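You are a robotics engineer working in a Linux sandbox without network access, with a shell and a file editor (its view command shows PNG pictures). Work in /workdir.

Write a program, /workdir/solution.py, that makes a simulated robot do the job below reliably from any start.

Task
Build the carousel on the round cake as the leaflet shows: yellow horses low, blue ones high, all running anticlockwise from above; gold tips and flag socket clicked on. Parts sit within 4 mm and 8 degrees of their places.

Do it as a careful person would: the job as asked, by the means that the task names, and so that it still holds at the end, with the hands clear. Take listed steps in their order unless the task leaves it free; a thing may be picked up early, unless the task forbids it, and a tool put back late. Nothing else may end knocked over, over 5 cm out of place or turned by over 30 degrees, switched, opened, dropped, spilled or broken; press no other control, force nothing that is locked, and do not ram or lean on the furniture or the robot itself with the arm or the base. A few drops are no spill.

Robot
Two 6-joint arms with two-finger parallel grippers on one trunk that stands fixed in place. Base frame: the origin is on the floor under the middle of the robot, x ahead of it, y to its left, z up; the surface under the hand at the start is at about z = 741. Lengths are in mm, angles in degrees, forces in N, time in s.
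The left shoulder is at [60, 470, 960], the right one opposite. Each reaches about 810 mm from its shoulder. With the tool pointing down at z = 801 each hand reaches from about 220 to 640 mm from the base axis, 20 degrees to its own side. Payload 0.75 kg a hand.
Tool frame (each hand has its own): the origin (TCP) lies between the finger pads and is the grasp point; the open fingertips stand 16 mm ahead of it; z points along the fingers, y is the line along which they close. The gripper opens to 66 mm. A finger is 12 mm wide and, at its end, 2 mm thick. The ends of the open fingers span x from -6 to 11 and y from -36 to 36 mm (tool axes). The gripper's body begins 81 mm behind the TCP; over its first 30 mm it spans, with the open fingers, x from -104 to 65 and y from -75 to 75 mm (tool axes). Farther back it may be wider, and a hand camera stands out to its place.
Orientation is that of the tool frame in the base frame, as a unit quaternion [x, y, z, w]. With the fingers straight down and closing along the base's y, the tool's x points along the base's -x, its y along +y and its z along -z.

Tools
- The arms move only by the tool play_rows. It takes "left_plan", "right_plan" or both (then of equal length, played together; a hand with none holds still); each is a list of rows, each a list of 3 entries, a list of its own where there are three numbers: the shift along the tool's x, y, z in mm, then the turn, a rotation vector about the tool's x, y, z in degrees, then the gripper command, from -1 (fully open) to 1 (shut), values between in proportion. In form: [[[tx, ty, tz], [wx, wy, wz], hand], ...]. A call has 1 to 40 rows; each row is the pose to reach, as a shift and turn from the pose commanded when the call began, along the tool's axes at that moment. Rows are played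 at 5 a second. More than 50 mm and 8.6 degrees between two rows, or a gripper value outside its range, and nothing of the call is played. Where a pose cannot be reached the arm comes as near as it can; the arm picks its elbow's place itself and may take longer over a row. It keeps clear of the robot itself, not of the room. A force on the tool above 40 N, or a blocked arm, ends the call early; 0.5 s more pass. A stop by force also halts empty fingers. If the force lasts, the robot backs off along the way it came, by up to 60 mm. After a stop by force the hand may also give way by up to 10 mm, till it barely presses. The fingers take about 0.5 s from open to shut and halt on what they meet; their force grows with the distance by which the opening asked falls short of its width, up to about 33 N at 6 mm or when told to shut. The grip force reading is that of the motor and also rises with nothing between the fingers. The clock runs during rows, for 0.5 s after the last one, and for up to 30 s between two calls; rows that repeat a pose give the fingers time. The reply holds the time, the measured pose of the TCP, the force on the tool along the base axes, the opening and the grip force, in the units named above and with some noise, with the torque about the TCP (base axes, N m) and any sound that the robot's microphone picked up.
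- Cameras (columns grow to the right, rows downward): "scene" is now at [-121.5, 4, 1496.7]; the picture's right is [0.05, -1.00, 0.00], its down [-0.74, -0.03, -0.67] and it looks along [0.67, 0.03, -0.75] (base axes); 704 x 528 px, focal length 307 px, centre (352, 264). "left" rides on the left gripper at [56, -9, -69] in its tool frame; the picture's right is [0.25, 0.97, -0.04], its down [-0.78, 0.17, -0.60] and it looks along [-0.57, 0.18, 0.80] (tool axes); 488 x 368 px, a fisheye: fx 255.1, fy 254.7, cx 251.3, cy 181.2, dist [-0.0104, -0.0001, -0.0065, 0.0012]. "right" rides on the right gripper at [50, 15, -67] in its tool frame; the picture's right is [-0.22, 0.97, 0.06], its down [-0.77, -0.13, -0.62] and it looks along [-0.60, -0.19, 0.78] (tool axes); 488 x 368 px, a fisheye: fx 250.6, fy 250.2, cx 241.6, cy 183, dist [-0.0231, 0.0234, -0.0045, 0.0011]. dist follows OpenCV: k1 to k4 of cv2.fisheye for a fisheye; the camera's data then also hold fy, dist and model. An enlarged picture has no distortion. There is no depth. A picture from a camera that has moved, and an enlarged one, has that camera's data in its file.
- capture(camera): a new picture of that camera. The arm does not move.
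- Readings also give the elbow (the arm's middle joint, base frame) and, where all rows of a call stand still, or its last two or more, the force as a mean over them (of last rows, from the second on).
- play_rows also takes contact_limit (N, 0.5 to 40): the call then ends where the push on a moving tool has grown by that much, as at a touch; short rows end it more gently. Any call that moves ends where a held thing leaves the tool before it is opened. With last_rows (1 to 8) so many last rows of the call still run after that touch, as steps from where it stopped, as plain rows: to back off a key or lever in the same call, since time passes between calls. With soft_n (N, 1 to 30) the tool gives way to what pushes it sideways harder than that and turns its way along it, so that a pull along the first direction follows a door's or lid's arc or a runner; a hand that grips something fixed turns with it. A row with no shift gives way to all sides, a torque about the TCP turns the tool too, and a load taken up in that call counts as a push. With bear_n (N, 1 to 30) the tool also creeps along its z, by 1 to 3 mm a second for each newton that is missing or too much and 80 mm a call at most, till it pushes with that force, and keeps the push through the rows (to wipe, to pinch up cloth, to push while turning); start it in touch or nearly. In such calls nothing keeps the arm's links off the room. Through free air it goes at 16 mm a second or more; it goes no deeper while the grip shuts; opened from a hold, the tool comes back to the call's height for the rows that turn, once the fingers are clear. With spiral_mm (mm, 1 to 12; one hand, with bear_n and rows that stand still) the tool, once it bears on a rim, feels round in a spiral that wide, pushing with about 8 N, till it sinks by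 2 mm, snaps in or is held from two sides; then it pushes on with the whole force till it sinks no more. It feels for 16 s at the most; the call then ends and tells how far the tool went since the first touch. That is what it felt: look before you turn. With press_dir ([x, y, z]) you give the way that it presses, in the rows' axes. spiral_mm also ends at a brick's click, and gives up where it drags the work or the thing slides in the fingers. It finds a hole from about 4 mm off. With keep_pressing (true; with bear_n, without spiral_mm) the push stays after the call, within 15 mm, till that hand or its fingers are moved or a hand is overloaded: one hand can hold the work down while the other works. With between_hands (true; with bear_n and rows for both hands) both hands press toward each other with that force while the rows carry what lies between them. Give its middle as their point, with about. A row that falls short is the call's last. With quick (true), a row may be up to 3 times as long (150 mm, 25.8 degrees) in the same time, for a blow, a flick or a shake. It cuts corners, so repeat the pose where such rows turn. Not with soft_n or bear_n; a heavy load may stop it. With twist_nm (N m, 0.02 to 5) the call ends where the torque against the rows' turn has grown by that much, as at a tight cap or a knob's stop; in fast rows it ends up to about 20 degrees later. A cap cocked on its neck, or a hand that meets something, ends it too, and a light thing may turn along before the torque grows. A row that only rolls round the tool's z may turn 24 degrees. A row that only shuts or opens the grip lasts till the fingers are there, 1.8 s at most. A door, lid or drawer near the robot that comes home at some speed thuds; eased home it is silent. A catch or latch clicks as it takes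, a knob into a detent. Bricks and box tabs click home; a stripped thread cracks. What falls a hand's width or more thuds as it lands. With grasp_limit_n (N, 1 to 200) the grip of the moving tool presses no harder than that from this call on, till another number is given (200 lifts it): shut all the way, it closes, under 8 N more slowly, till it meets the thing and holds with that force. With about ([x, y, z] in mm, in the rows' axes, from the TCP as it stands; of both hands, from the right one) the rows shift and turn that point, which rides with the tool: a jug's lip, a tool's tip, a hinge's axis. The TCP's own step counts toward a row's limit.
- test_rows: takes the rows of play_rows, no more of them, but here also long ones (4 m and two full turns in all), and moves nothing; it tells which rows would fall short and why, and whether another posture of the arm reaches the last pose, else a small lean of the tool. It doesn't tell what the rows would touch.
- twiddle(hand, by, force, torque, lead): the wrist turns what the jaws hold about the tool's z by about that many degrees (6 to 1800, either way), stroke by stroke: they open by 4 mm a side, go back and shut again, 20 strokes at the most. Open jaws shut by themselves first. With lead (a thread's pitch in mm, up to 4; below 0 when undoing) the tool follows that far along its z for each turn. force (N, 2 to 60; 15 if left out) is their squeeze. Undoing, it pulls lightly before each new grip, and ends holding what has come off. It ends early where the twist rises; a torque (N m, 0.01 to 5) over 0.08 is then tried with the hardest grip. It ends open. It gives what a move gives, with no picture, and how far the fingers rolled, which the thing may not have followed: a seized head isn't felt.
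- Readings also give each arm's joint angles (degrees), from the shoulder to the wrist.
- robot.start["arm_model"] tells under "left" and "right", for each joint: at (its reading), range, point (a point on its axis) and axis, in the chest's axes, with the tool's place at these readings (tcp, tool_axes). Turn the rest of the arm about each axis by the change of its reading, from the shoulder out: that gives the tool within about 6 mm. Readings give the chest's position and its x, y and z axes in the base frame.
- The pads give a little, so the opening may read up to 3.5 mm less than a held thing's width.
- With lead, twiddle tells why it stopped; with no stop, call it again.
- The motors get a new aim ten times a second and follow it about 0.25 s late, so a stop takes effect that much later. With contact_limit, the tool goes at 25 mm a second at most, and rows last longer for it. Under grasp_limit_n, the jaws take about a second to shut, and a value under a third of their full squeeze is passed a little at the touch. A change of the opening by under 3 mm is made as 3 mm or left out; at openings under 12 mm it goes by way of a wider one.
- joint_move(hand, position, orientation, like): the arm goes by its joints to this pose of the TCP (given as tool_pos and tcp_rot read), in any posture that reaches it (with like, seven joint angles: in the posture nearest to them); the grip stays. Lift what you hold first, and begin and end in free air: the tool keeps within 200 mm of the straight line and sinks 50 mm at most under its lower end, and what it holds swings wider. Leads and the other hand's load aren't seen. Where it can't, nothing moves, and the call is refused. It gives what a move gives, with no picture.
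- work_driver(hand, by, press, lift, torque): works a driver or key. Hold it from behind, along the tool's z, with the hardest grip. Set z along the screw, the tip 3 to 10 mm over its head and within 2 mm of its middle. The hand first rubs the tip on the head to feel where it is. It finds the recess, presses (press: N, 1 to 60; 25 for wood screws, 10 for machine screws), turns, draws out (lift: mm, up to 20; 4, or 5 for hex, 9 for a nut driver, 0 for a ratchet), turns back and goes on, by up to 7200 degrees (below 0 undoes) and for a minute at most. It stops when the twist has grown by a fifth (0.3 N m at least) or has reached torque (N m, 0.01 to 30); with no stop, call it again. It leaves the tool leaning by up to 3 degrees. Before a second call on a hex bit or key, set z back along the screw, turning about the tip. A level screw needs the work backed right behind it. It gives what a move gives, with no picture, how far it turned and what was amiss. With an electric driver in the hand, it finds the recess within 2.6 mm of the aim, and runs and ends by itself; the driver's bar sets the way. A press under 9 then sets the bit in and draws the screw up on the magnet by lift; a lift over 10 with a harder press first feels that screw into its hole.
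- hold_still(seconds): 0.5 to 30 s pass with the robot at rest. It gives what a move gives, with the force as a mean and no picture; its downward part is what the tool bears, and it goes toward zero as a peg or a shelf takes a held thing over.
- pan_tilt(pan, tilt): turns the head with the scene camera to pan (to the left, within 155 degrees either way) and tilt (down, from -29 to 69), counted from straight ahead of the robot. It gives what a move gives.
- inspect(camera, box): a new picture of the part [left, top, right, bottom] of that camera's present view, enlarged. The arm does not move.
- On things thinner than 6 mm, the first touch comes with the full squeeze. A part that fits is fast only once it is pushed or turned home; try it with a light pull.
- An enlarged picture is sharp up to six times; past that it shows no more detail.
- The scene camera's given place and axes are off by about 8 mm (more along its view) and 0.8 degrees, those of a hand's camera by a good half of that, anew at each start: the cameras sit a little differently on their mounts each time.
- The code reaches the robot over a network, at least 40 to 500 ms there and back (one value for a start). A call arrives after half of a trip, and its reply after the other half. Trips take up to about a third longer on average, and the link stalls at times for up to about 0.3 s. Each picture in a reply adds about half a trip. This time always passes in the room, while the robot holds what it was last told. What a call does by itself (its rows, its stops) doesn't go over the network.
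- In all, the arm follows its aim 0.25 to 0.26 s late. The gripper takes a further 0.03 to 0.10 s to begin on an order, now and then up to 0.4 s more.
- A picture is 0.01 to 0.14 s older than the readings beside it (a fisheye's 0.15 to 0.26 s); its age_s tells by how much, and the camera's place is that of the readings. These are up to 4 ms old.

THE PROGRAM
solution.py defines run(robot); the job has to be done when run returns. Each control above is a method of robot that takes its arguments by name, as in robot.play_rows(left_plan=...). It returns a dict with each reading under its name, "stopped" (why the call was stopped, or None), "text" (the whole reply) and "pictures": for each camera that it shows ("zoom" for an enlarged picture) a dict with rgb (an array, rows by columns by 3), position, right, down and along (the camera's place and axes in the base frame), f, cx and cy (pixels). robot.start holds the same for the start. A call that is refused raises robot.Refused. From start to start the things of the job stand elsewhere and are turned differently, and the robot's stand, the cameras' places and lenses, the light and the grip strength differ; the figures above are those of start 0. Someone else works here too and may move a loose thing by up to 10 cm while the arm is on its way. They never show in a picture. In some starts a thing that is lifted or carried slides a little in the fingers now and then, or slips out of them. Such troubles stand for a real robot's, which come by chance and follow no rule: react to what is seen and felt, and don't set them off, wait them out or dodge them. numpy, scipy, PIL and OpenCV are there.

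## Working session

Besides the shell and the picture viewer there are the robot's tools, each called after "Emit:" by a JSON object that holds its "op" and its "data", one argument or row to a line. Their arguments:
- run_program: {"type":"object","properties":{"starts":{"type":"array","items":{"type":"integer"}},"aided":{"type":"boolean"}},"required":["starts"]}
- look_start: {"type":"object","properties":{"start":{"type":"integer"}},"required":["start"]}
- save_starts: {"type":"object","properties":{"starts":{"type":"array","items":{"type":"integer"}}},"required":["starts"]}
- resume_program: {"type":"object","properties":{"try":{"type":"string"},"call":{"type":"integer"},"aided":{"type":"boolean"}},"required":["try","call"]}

Start 0 reads:
t: 0.0
left_tool_pos: [352.6, 305.0, 1106.9]
left_tcp_rot: [0.001, 1.0, 0.005, -0.01]
left_contact_force: [0.2, 0.0, 0.9]
left_ft_torque: [-0.05, -0.06, 0.02]
left_grip_width: 65.9
left_gripper_force: 0.1
left_joint angles: [29.4, -3.0, 0.0, 84.6, 0.0, 99.7, 29.3]
left_elbow: [98.0, 449.0, 1262.9]
right_tool_pos: [285.5, -36.2, 1046.4]
right_tcp_rot: [-0.004, 1.0, -0.011, -0.006]
right_contact_force: [0.7, -0.5, -0.4]
right_ft_torque: [0.03, -0.01, -0.03]
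right_grip_width: 65.9
right_gripper_force: 0.0
right_joint angles: [62.6, 29.4, 0.0, 50.3, 0.1, 101.9, 62.1]
right_elbow: [151.8, -293.0, 1192.0]
chest position: [-0.1, -0.1, 960.0]
chest axes: [[1.0, 0.0, 0.0], [0.0, 1.0, 0.0], [0.0, 0.0, 1.0]]
head pan, tilt: [2.7, 48.2]
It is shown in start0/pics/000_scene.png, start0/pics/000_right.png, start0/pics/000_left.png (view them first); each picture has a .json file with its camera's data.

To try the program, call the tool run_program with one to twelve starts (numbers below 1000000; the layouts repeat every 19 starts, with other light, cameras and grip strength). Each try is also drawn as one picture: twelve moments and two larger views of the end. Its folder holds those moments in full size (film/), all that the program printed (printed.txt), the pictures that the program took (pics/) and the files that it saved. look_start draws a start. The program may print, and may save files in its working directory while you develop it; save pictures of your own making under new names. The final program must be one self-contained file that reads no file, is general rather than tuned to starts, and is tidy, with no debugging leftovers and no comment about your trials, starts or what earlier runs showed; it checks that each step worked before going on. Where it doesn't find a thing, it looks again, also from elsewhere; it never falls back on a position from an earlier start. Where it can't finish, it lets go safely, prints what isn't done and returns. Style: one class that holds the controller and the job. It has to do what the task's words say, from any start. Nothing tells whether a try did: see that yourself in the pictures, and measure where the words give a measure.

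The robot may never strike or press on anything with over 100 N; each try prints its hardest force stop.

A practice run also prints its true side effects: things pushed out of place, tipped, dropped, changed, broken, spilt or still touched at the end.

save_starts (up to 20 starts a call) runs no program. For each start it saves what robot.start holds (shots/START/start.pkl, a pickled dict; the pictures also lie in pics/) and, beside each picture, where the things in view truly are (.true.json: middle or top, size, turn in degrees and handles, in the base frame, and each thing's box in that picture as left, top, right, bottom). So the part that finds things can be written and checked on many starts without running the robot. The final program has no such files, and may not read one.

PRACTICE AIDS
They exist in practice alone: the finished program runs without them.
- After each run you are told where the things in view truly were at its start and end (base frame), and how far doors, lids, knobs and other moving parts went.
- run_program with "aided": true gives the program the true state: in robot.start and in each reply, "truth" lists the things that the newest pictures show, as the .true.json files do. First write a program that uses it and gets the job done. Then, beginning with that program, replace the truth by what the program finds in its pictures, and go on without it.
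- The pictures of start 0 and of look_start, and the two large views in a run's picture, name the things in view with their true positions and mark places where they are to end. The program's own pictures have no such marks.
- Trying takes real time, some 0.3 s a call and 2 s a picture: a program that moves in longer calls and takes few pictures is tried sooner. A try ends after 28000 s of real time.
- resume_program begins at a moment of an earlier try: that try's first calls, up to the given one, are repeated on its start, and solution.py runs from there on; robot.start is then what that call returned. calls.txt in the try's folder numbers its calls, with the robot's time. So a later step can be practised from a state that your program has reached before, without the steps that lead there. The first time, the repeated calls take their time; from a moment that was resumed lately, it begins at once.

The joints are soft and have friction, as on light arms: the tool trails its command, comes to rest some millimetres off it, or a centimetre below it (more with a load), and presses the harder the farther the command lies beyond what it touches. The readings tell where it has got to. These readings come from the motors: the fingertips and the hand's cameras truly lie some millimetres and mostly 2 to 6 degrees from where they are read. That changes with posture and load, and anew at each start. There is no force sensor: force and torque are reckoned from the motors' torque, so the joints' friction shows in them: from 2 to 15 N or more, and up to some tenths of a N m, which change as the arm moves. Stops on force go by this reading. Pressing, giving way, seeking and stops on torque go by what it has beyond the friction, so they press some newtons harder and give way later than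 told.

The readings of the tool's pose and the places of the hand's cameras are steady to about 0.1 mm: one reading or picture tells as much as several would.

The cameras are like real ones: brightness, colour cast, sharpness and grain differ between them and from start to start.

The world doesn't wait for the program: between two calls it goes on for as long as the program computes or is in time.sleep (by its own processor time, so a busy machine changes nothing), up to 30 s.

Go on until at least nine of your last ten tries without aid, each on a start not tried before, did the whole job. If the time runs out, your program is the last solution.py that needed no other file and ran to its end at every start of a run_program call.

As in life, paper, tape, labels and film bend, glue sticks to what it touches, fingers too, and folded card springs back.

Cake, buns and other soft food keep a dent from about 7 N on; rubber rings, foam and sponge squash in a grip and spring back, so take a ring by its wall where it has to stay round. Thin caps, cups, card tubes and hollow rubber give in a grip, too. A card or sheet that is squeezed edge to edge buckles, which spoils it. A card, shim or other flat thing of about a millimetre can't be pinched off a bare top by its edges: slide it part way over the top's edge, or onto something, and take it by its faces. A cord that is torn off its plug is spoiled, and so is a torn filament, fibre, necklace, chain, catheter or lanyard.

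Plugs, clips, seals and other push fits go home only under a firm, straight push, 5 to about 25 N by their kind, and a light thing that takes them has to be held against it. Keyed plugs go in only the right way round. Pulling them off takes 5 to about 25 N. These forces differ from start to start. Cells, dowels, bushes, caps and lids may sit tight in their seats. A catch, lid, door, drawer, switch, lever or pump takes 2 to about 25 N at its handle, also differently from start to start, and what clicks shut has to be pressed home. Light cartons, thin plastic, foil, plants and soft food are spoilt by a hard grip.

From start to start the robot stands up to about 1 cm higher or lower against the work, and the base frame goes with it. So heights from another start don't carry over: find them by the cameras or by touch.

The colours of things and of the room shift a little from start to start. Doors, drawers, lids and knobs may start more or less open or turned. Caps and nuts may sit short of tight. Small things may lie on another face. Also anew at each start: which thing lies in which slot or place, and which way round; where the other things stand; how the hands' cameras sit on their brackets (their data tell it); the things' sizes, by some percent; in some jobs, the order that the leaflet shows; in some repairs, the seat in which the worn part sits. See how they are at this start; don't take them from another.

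```bash
cd /workdir; ls -laR . | head -50; for f in start0/pics/*.json; do echo $f; cat $f; echo; done; nproc; free -g; python3 -c "import cv2, scipy, numpy; print(cv2.__version__, scipy.__version__, numpy.__version__)"
```

```text
.:
total 16
drwxr-xr-x  4 agent agent 4096 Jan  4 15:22 .
drwxr-xr-x 22 root  root  4096 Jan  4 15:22 ..
drwxr-xr-x  2 agent agent 4096 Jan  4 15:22 pics
drwxr-xr-x  3 agent agent 4096 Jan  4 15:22 start0

./pics:
total 8
drwxr-xr-x 2 agent agent 4096 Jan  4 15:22 .
drwxr-xr-x 4 agent agent 4096 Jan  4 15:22 ..

./start0:
total 12
drwxr-xr-x 3 agent agent 4096 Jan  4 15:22 .
drwxr-xr-x 4 agent agent 4096 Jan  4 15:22 ..
drwxr-xr-x 2 agent agent 4096 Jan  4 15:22 pics

./start0/pics:
total 1128
drwxr-xr-x 2 agent agent   4096 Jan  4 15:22 .
drwxr-xr-x 3 agent agent   4096 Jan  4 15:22 ..
-rw-r--r-- 1 agent agent    273 Jan  1  1970 000_left.json
-rw-r--r-- 1 agent agent 251330 Jan  1  1970 000_left.png
-rw-r--r-- 1 agent agent    275 Jan  1  1970 000_right.json
-rw-r--r-- 1 agent agent 270821 Jan  1  1970 000_right.png
-rw-r--r-- 1 agent agent    193 Jan  1  1970 000_scene.json
-rw-r--r-- 1 agent agent 602565 Jan  1  1970 000_scene.png
start0/pics/000_left.json
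{"position": [298.6, 295.0, 1175.9], "right": [-0.2431, 0.9685, 0.0536], "down": [0.7929, 0.1666, 0.5861], "along": [0.5587, 0.185, -0.8085], "f": 255.1, "cx": 251.3, "cy": 181.2, "fy": 254.7, "dist": [-0.0104, -0.0001, -0.0065, 0.0012], "model": "fisheye", "age_s": 0.211}
start0/pics/000_right.json
{"position": [235.7, -19.0, 1113.9], "right": [0.2131, 0.9729, -0.0895], "down": [0.7781, -0.1135, 0.6178], "along": [0.5909, -0.2014, -0.7812], "f": 250.6, "cx": 241.6, "cy": 183.0, "fy": 250.2, "dist": [-0.0231, 0.0234, -0.0045, 0.0011], "model": "fisheye", "age_s": 0.237}
start0/pics/000_scene.json
{"position": [-121.5, 4.0, 1496.7], "right": [0.0467, -0.9989, 0.0], "down": [-0.745, -0.0349, -0.6662], "along": [0.6654, 0.0311, -0.7458], "f": 307.2, "cx": 352.0, "cy": 264.0, "age_s": 0.04}
2
               total        used        free      shared  buff/cache   available
Mem:               3           0           3           0           0           3
Swap:              0           0           0
4.12.0 1.16.1 2.3.5
```

View /workdir/start0/pics/000_scene.png

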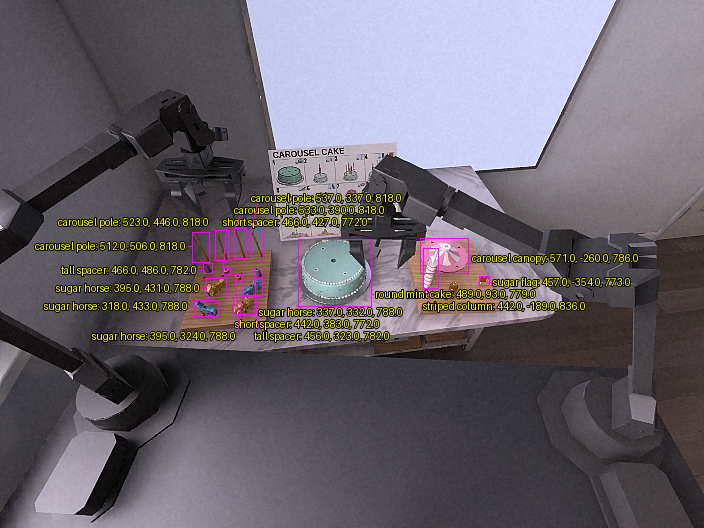

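View /workdir/start0/pics/000_right.png

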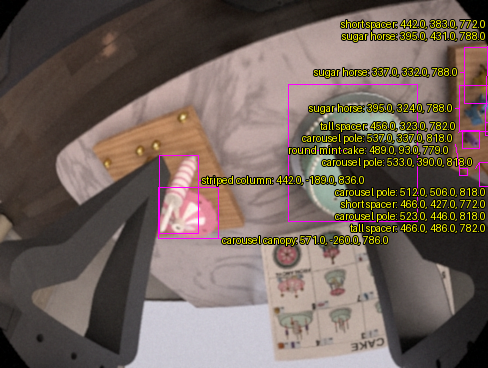

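View /workdir/start0/pics/000_left.png

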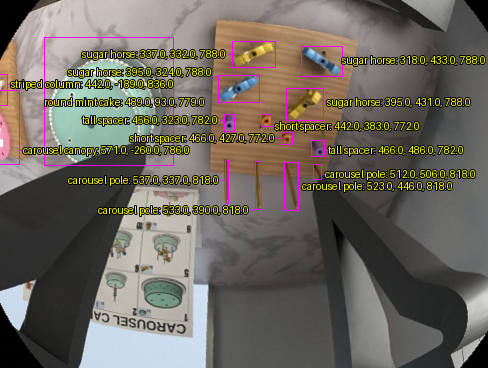

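Emit:
{"op": "save_starts", "data": {
  "starts": [0,1,2,3,4,5,6,7,8,9,10,11,12,13,14,15,16,17,18]
}}

```text
shots/0: start.pkl, pics/000_scene.true.json, pics/000_right.true.json, pics/000_left.true.json
shots/1: start.pkl, pics/000_scene.true.json, pics/000_right.true.json, pics/000_left.true.json
shots/2: start.pkl, pics/000_scene.true.json, pics/000_right.true.json, pics/000_left.true.json
shots/3: start.pkl, pics/000_scene.true.json, pics/000_right.true.json, pics/000_left.true.json
shots/4: start.pkl, pics/000_scene.true.json, pics/000_right.true.json, pics/000_left.true.json
shots/5: start.pkl, pics/000_scene.true.json, pics/000_right.true.json, pics/000_left.true.json
shots/6: start.pkl, pics/000_scene.true.json, pics/000_right.true.json, pics/000_left.true.json
shots/7: start.pkl, pics/000_scene.true.json, pics/000_right.true.json, pics/000_left.true.json
shots/8: start.pkl, pics/000_scene.true.json, pics/000_right.true.json, pics/000_left.true.json
shots/9: start.pkl, pics/000_scene.true.json, pics/000_right.true.json, pics/000_left.true.json
shots/10: start.pkl, pics/000_scene.true.json, pics/000_right.true.json, pics/000_left.true.json
shots/11: start.pkl, pics/000_scene.true.json, pics/000_right.true.json, pics/000_left.true.json
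shots/12: start.pkl, pics/000_scene.true.json, pics/000_right.true.json, pics/000_left.true.json
shots/13: start.pkl, pics/000_scene.true.json, pics/000_right.true.json, pics/000_left.true.json
shots/14: start.pkl, pics/000_scene.true.json, pics/000_right.true.json, pics/000_left.true.json
shots/15: start.pkl, pics/000_scene.true.json, pics/000_right.true.json, pics/000_left.true.json
shots/16: start.pkl, pics/000_scene.true.json, pics/000_right.true.json, pics/000_left.true.json
shots/17: start.pkl, pics/000_scene.true.json, pics/000_right.true.json, pics/000_left.true.json
shots/18: start.pkl, pics/000_scene.true.json, pics/000_right.true.json, pics/000_left.true.json
```

```bash
cd /workdir; ls -R shots | head -40; cat shots/0/pics/*scene.true.json
```

```text
shots:
0
1
10
11
12
13
14
15
16
17
18
2
3
4
5
6
7
8
9

shots/0:
pics
start.pkl

shots/0/pics:
000_left.json
000_left.png
000_left.true.json
000_right.json
000_right.png
000_right.true.json
000_scene.json
000_scene.png
000_scene.true.json

shots/1:
pics
start.pkl

{"time_s": 0.0, "things": [{"name": "round mint cake", "centre": [489.0, 93.0, 779.0], "size": [232.0, 232.0, 77.0], "yaw": 83.0, "tilt": 0, "foot_top_z": [741.0, 818.0], "box": [298, 239, 371, 306]}, {"name": "striped column", "centre": [442.0, -189.0, 836.0], "size": [27.0, 27.0, 180.0], "yaw": 117.0, "tilt": 0, "foot_top_z": [746.0, 926.0], "box": [423, 248, 438, 288]}, {"name": "carousel pole", "centre": [512.0, 506.0, 818.0], "size": [6.0, 6.0, 143.0], "yaw": -80.0, "tilt": 2, "foot_top_z": [746.0, 889.0], "box": [192, 232, 209, 262]}, {"name": "short spacer", "centre": [466.0, 427.0, 772.0], "size": [16.0, 16.0, 13.0], "yaw": -29.0, "tilt": 0, "foot_top_z": [765.0, 779.0], "box": [223, 268, 230, 274]}, {"name": "sugar horse", "centre": [395.0, 431.0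, 788.0], "size": [62.0, 12.0, 44.0], "yaw": 153.0, "tilt": 0, "foot_top_z": [765.0, 810.0], "box": [206, 278, 226, 297]}, {"name": "carousel pole", "centre": [523.0, 446.0, 818.0], "size": [6.0, 6.0, 143.0], "yaw": -80.0, "tilt": 3, "foot_top_z": [746.0, 889.0], "box": [215, 230, 228, 260]}, {"name": "tall spacer", "centre": [466.0, 486.0, 782.0], "size": [16.0, 16.0, 32.0], "yaw": 106.0, "tilt": 0, "foot_top_z": [765.0, 798.0], "box": [203, 263, 212, 273]}, {"name": "sugar horse", "centre": [318.0, 433.0, 788.0], "size": [62.0, 12.0, 44.0], "yaw": 75.0, "tilt": 0, "foot_top_z": [765.0, 810.0], "box": [194, 300, 218, 316]}, {"name": "carousel pole", "centre": [533.0, 390.0, 818.0], "size": [6.0, 6.0, 143.0], "yaw": -80.0, "tilt": 3, "foot_top_z": [746.0, 889.0], "box": [234, 228, 246, 258]}, {"name": "short spacer", "centre": [442.0, 383.0, 772.0], "size": [16.0, 16.0, 13.0], "yaw": 142.0, "tilt": 0, "foot_top_z": [765.0, 779.0], "box": [235, 274, 242, 281]}, {"name": "sugar horse", "centre": [337.0, 332.0, 788.0], "size": [62.0, 12.0, 44.0], "yaw": -50.0, "tilt": 0, "foot_top_z": [765.0, 810.0], "box": [233, 295, 255, 314]}, {"name": "carousel pole", "centre": [537.0, 337.0, 818.0], "size": [6.0, 6.0, 143.0], "yaw": -80.0, "tilt": 3, "foot_top_z": [746.0, 889.0], "box": [251, 229, 263, 257]}, {"name": "tall spacer", "centre": [456.0, 323.0, 782.0], "size": [16.0, 16.0, 32.0], "yaw": 118.0, "tilt": 0, "foot_top_z": [765.0, 798.0], "box": [254, 267, 262, 278]}, {"name": "sugar horse", "centre": [395.0, 324.0, 788.0], "size": [62.0, 12.0, 44.0], "yaw": -50.0, "tilt": 0, "foot_top_z": [765.0, 810.0], "box": [242, 279, 262, 296]}, {"name": "carousel canopy", "centre": [571.0, -260.0, 786.0], "size": [152.0, 152.0, 42.0], "yaw": 77.0, "tilt": 0, "foot_top_z": [765.0, 807.0],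 "box": [420, 238, 468, 273]}, {"name": "sugar flag", "centre": [457.0, -354.0, 773.0], "size": [22.0, 5.0, 53.0], "yaw": -85.0, "tilt": 3, "foot_top_z": [746.0, 800.0], "box": [479, 276, 489, 285]}]}
```

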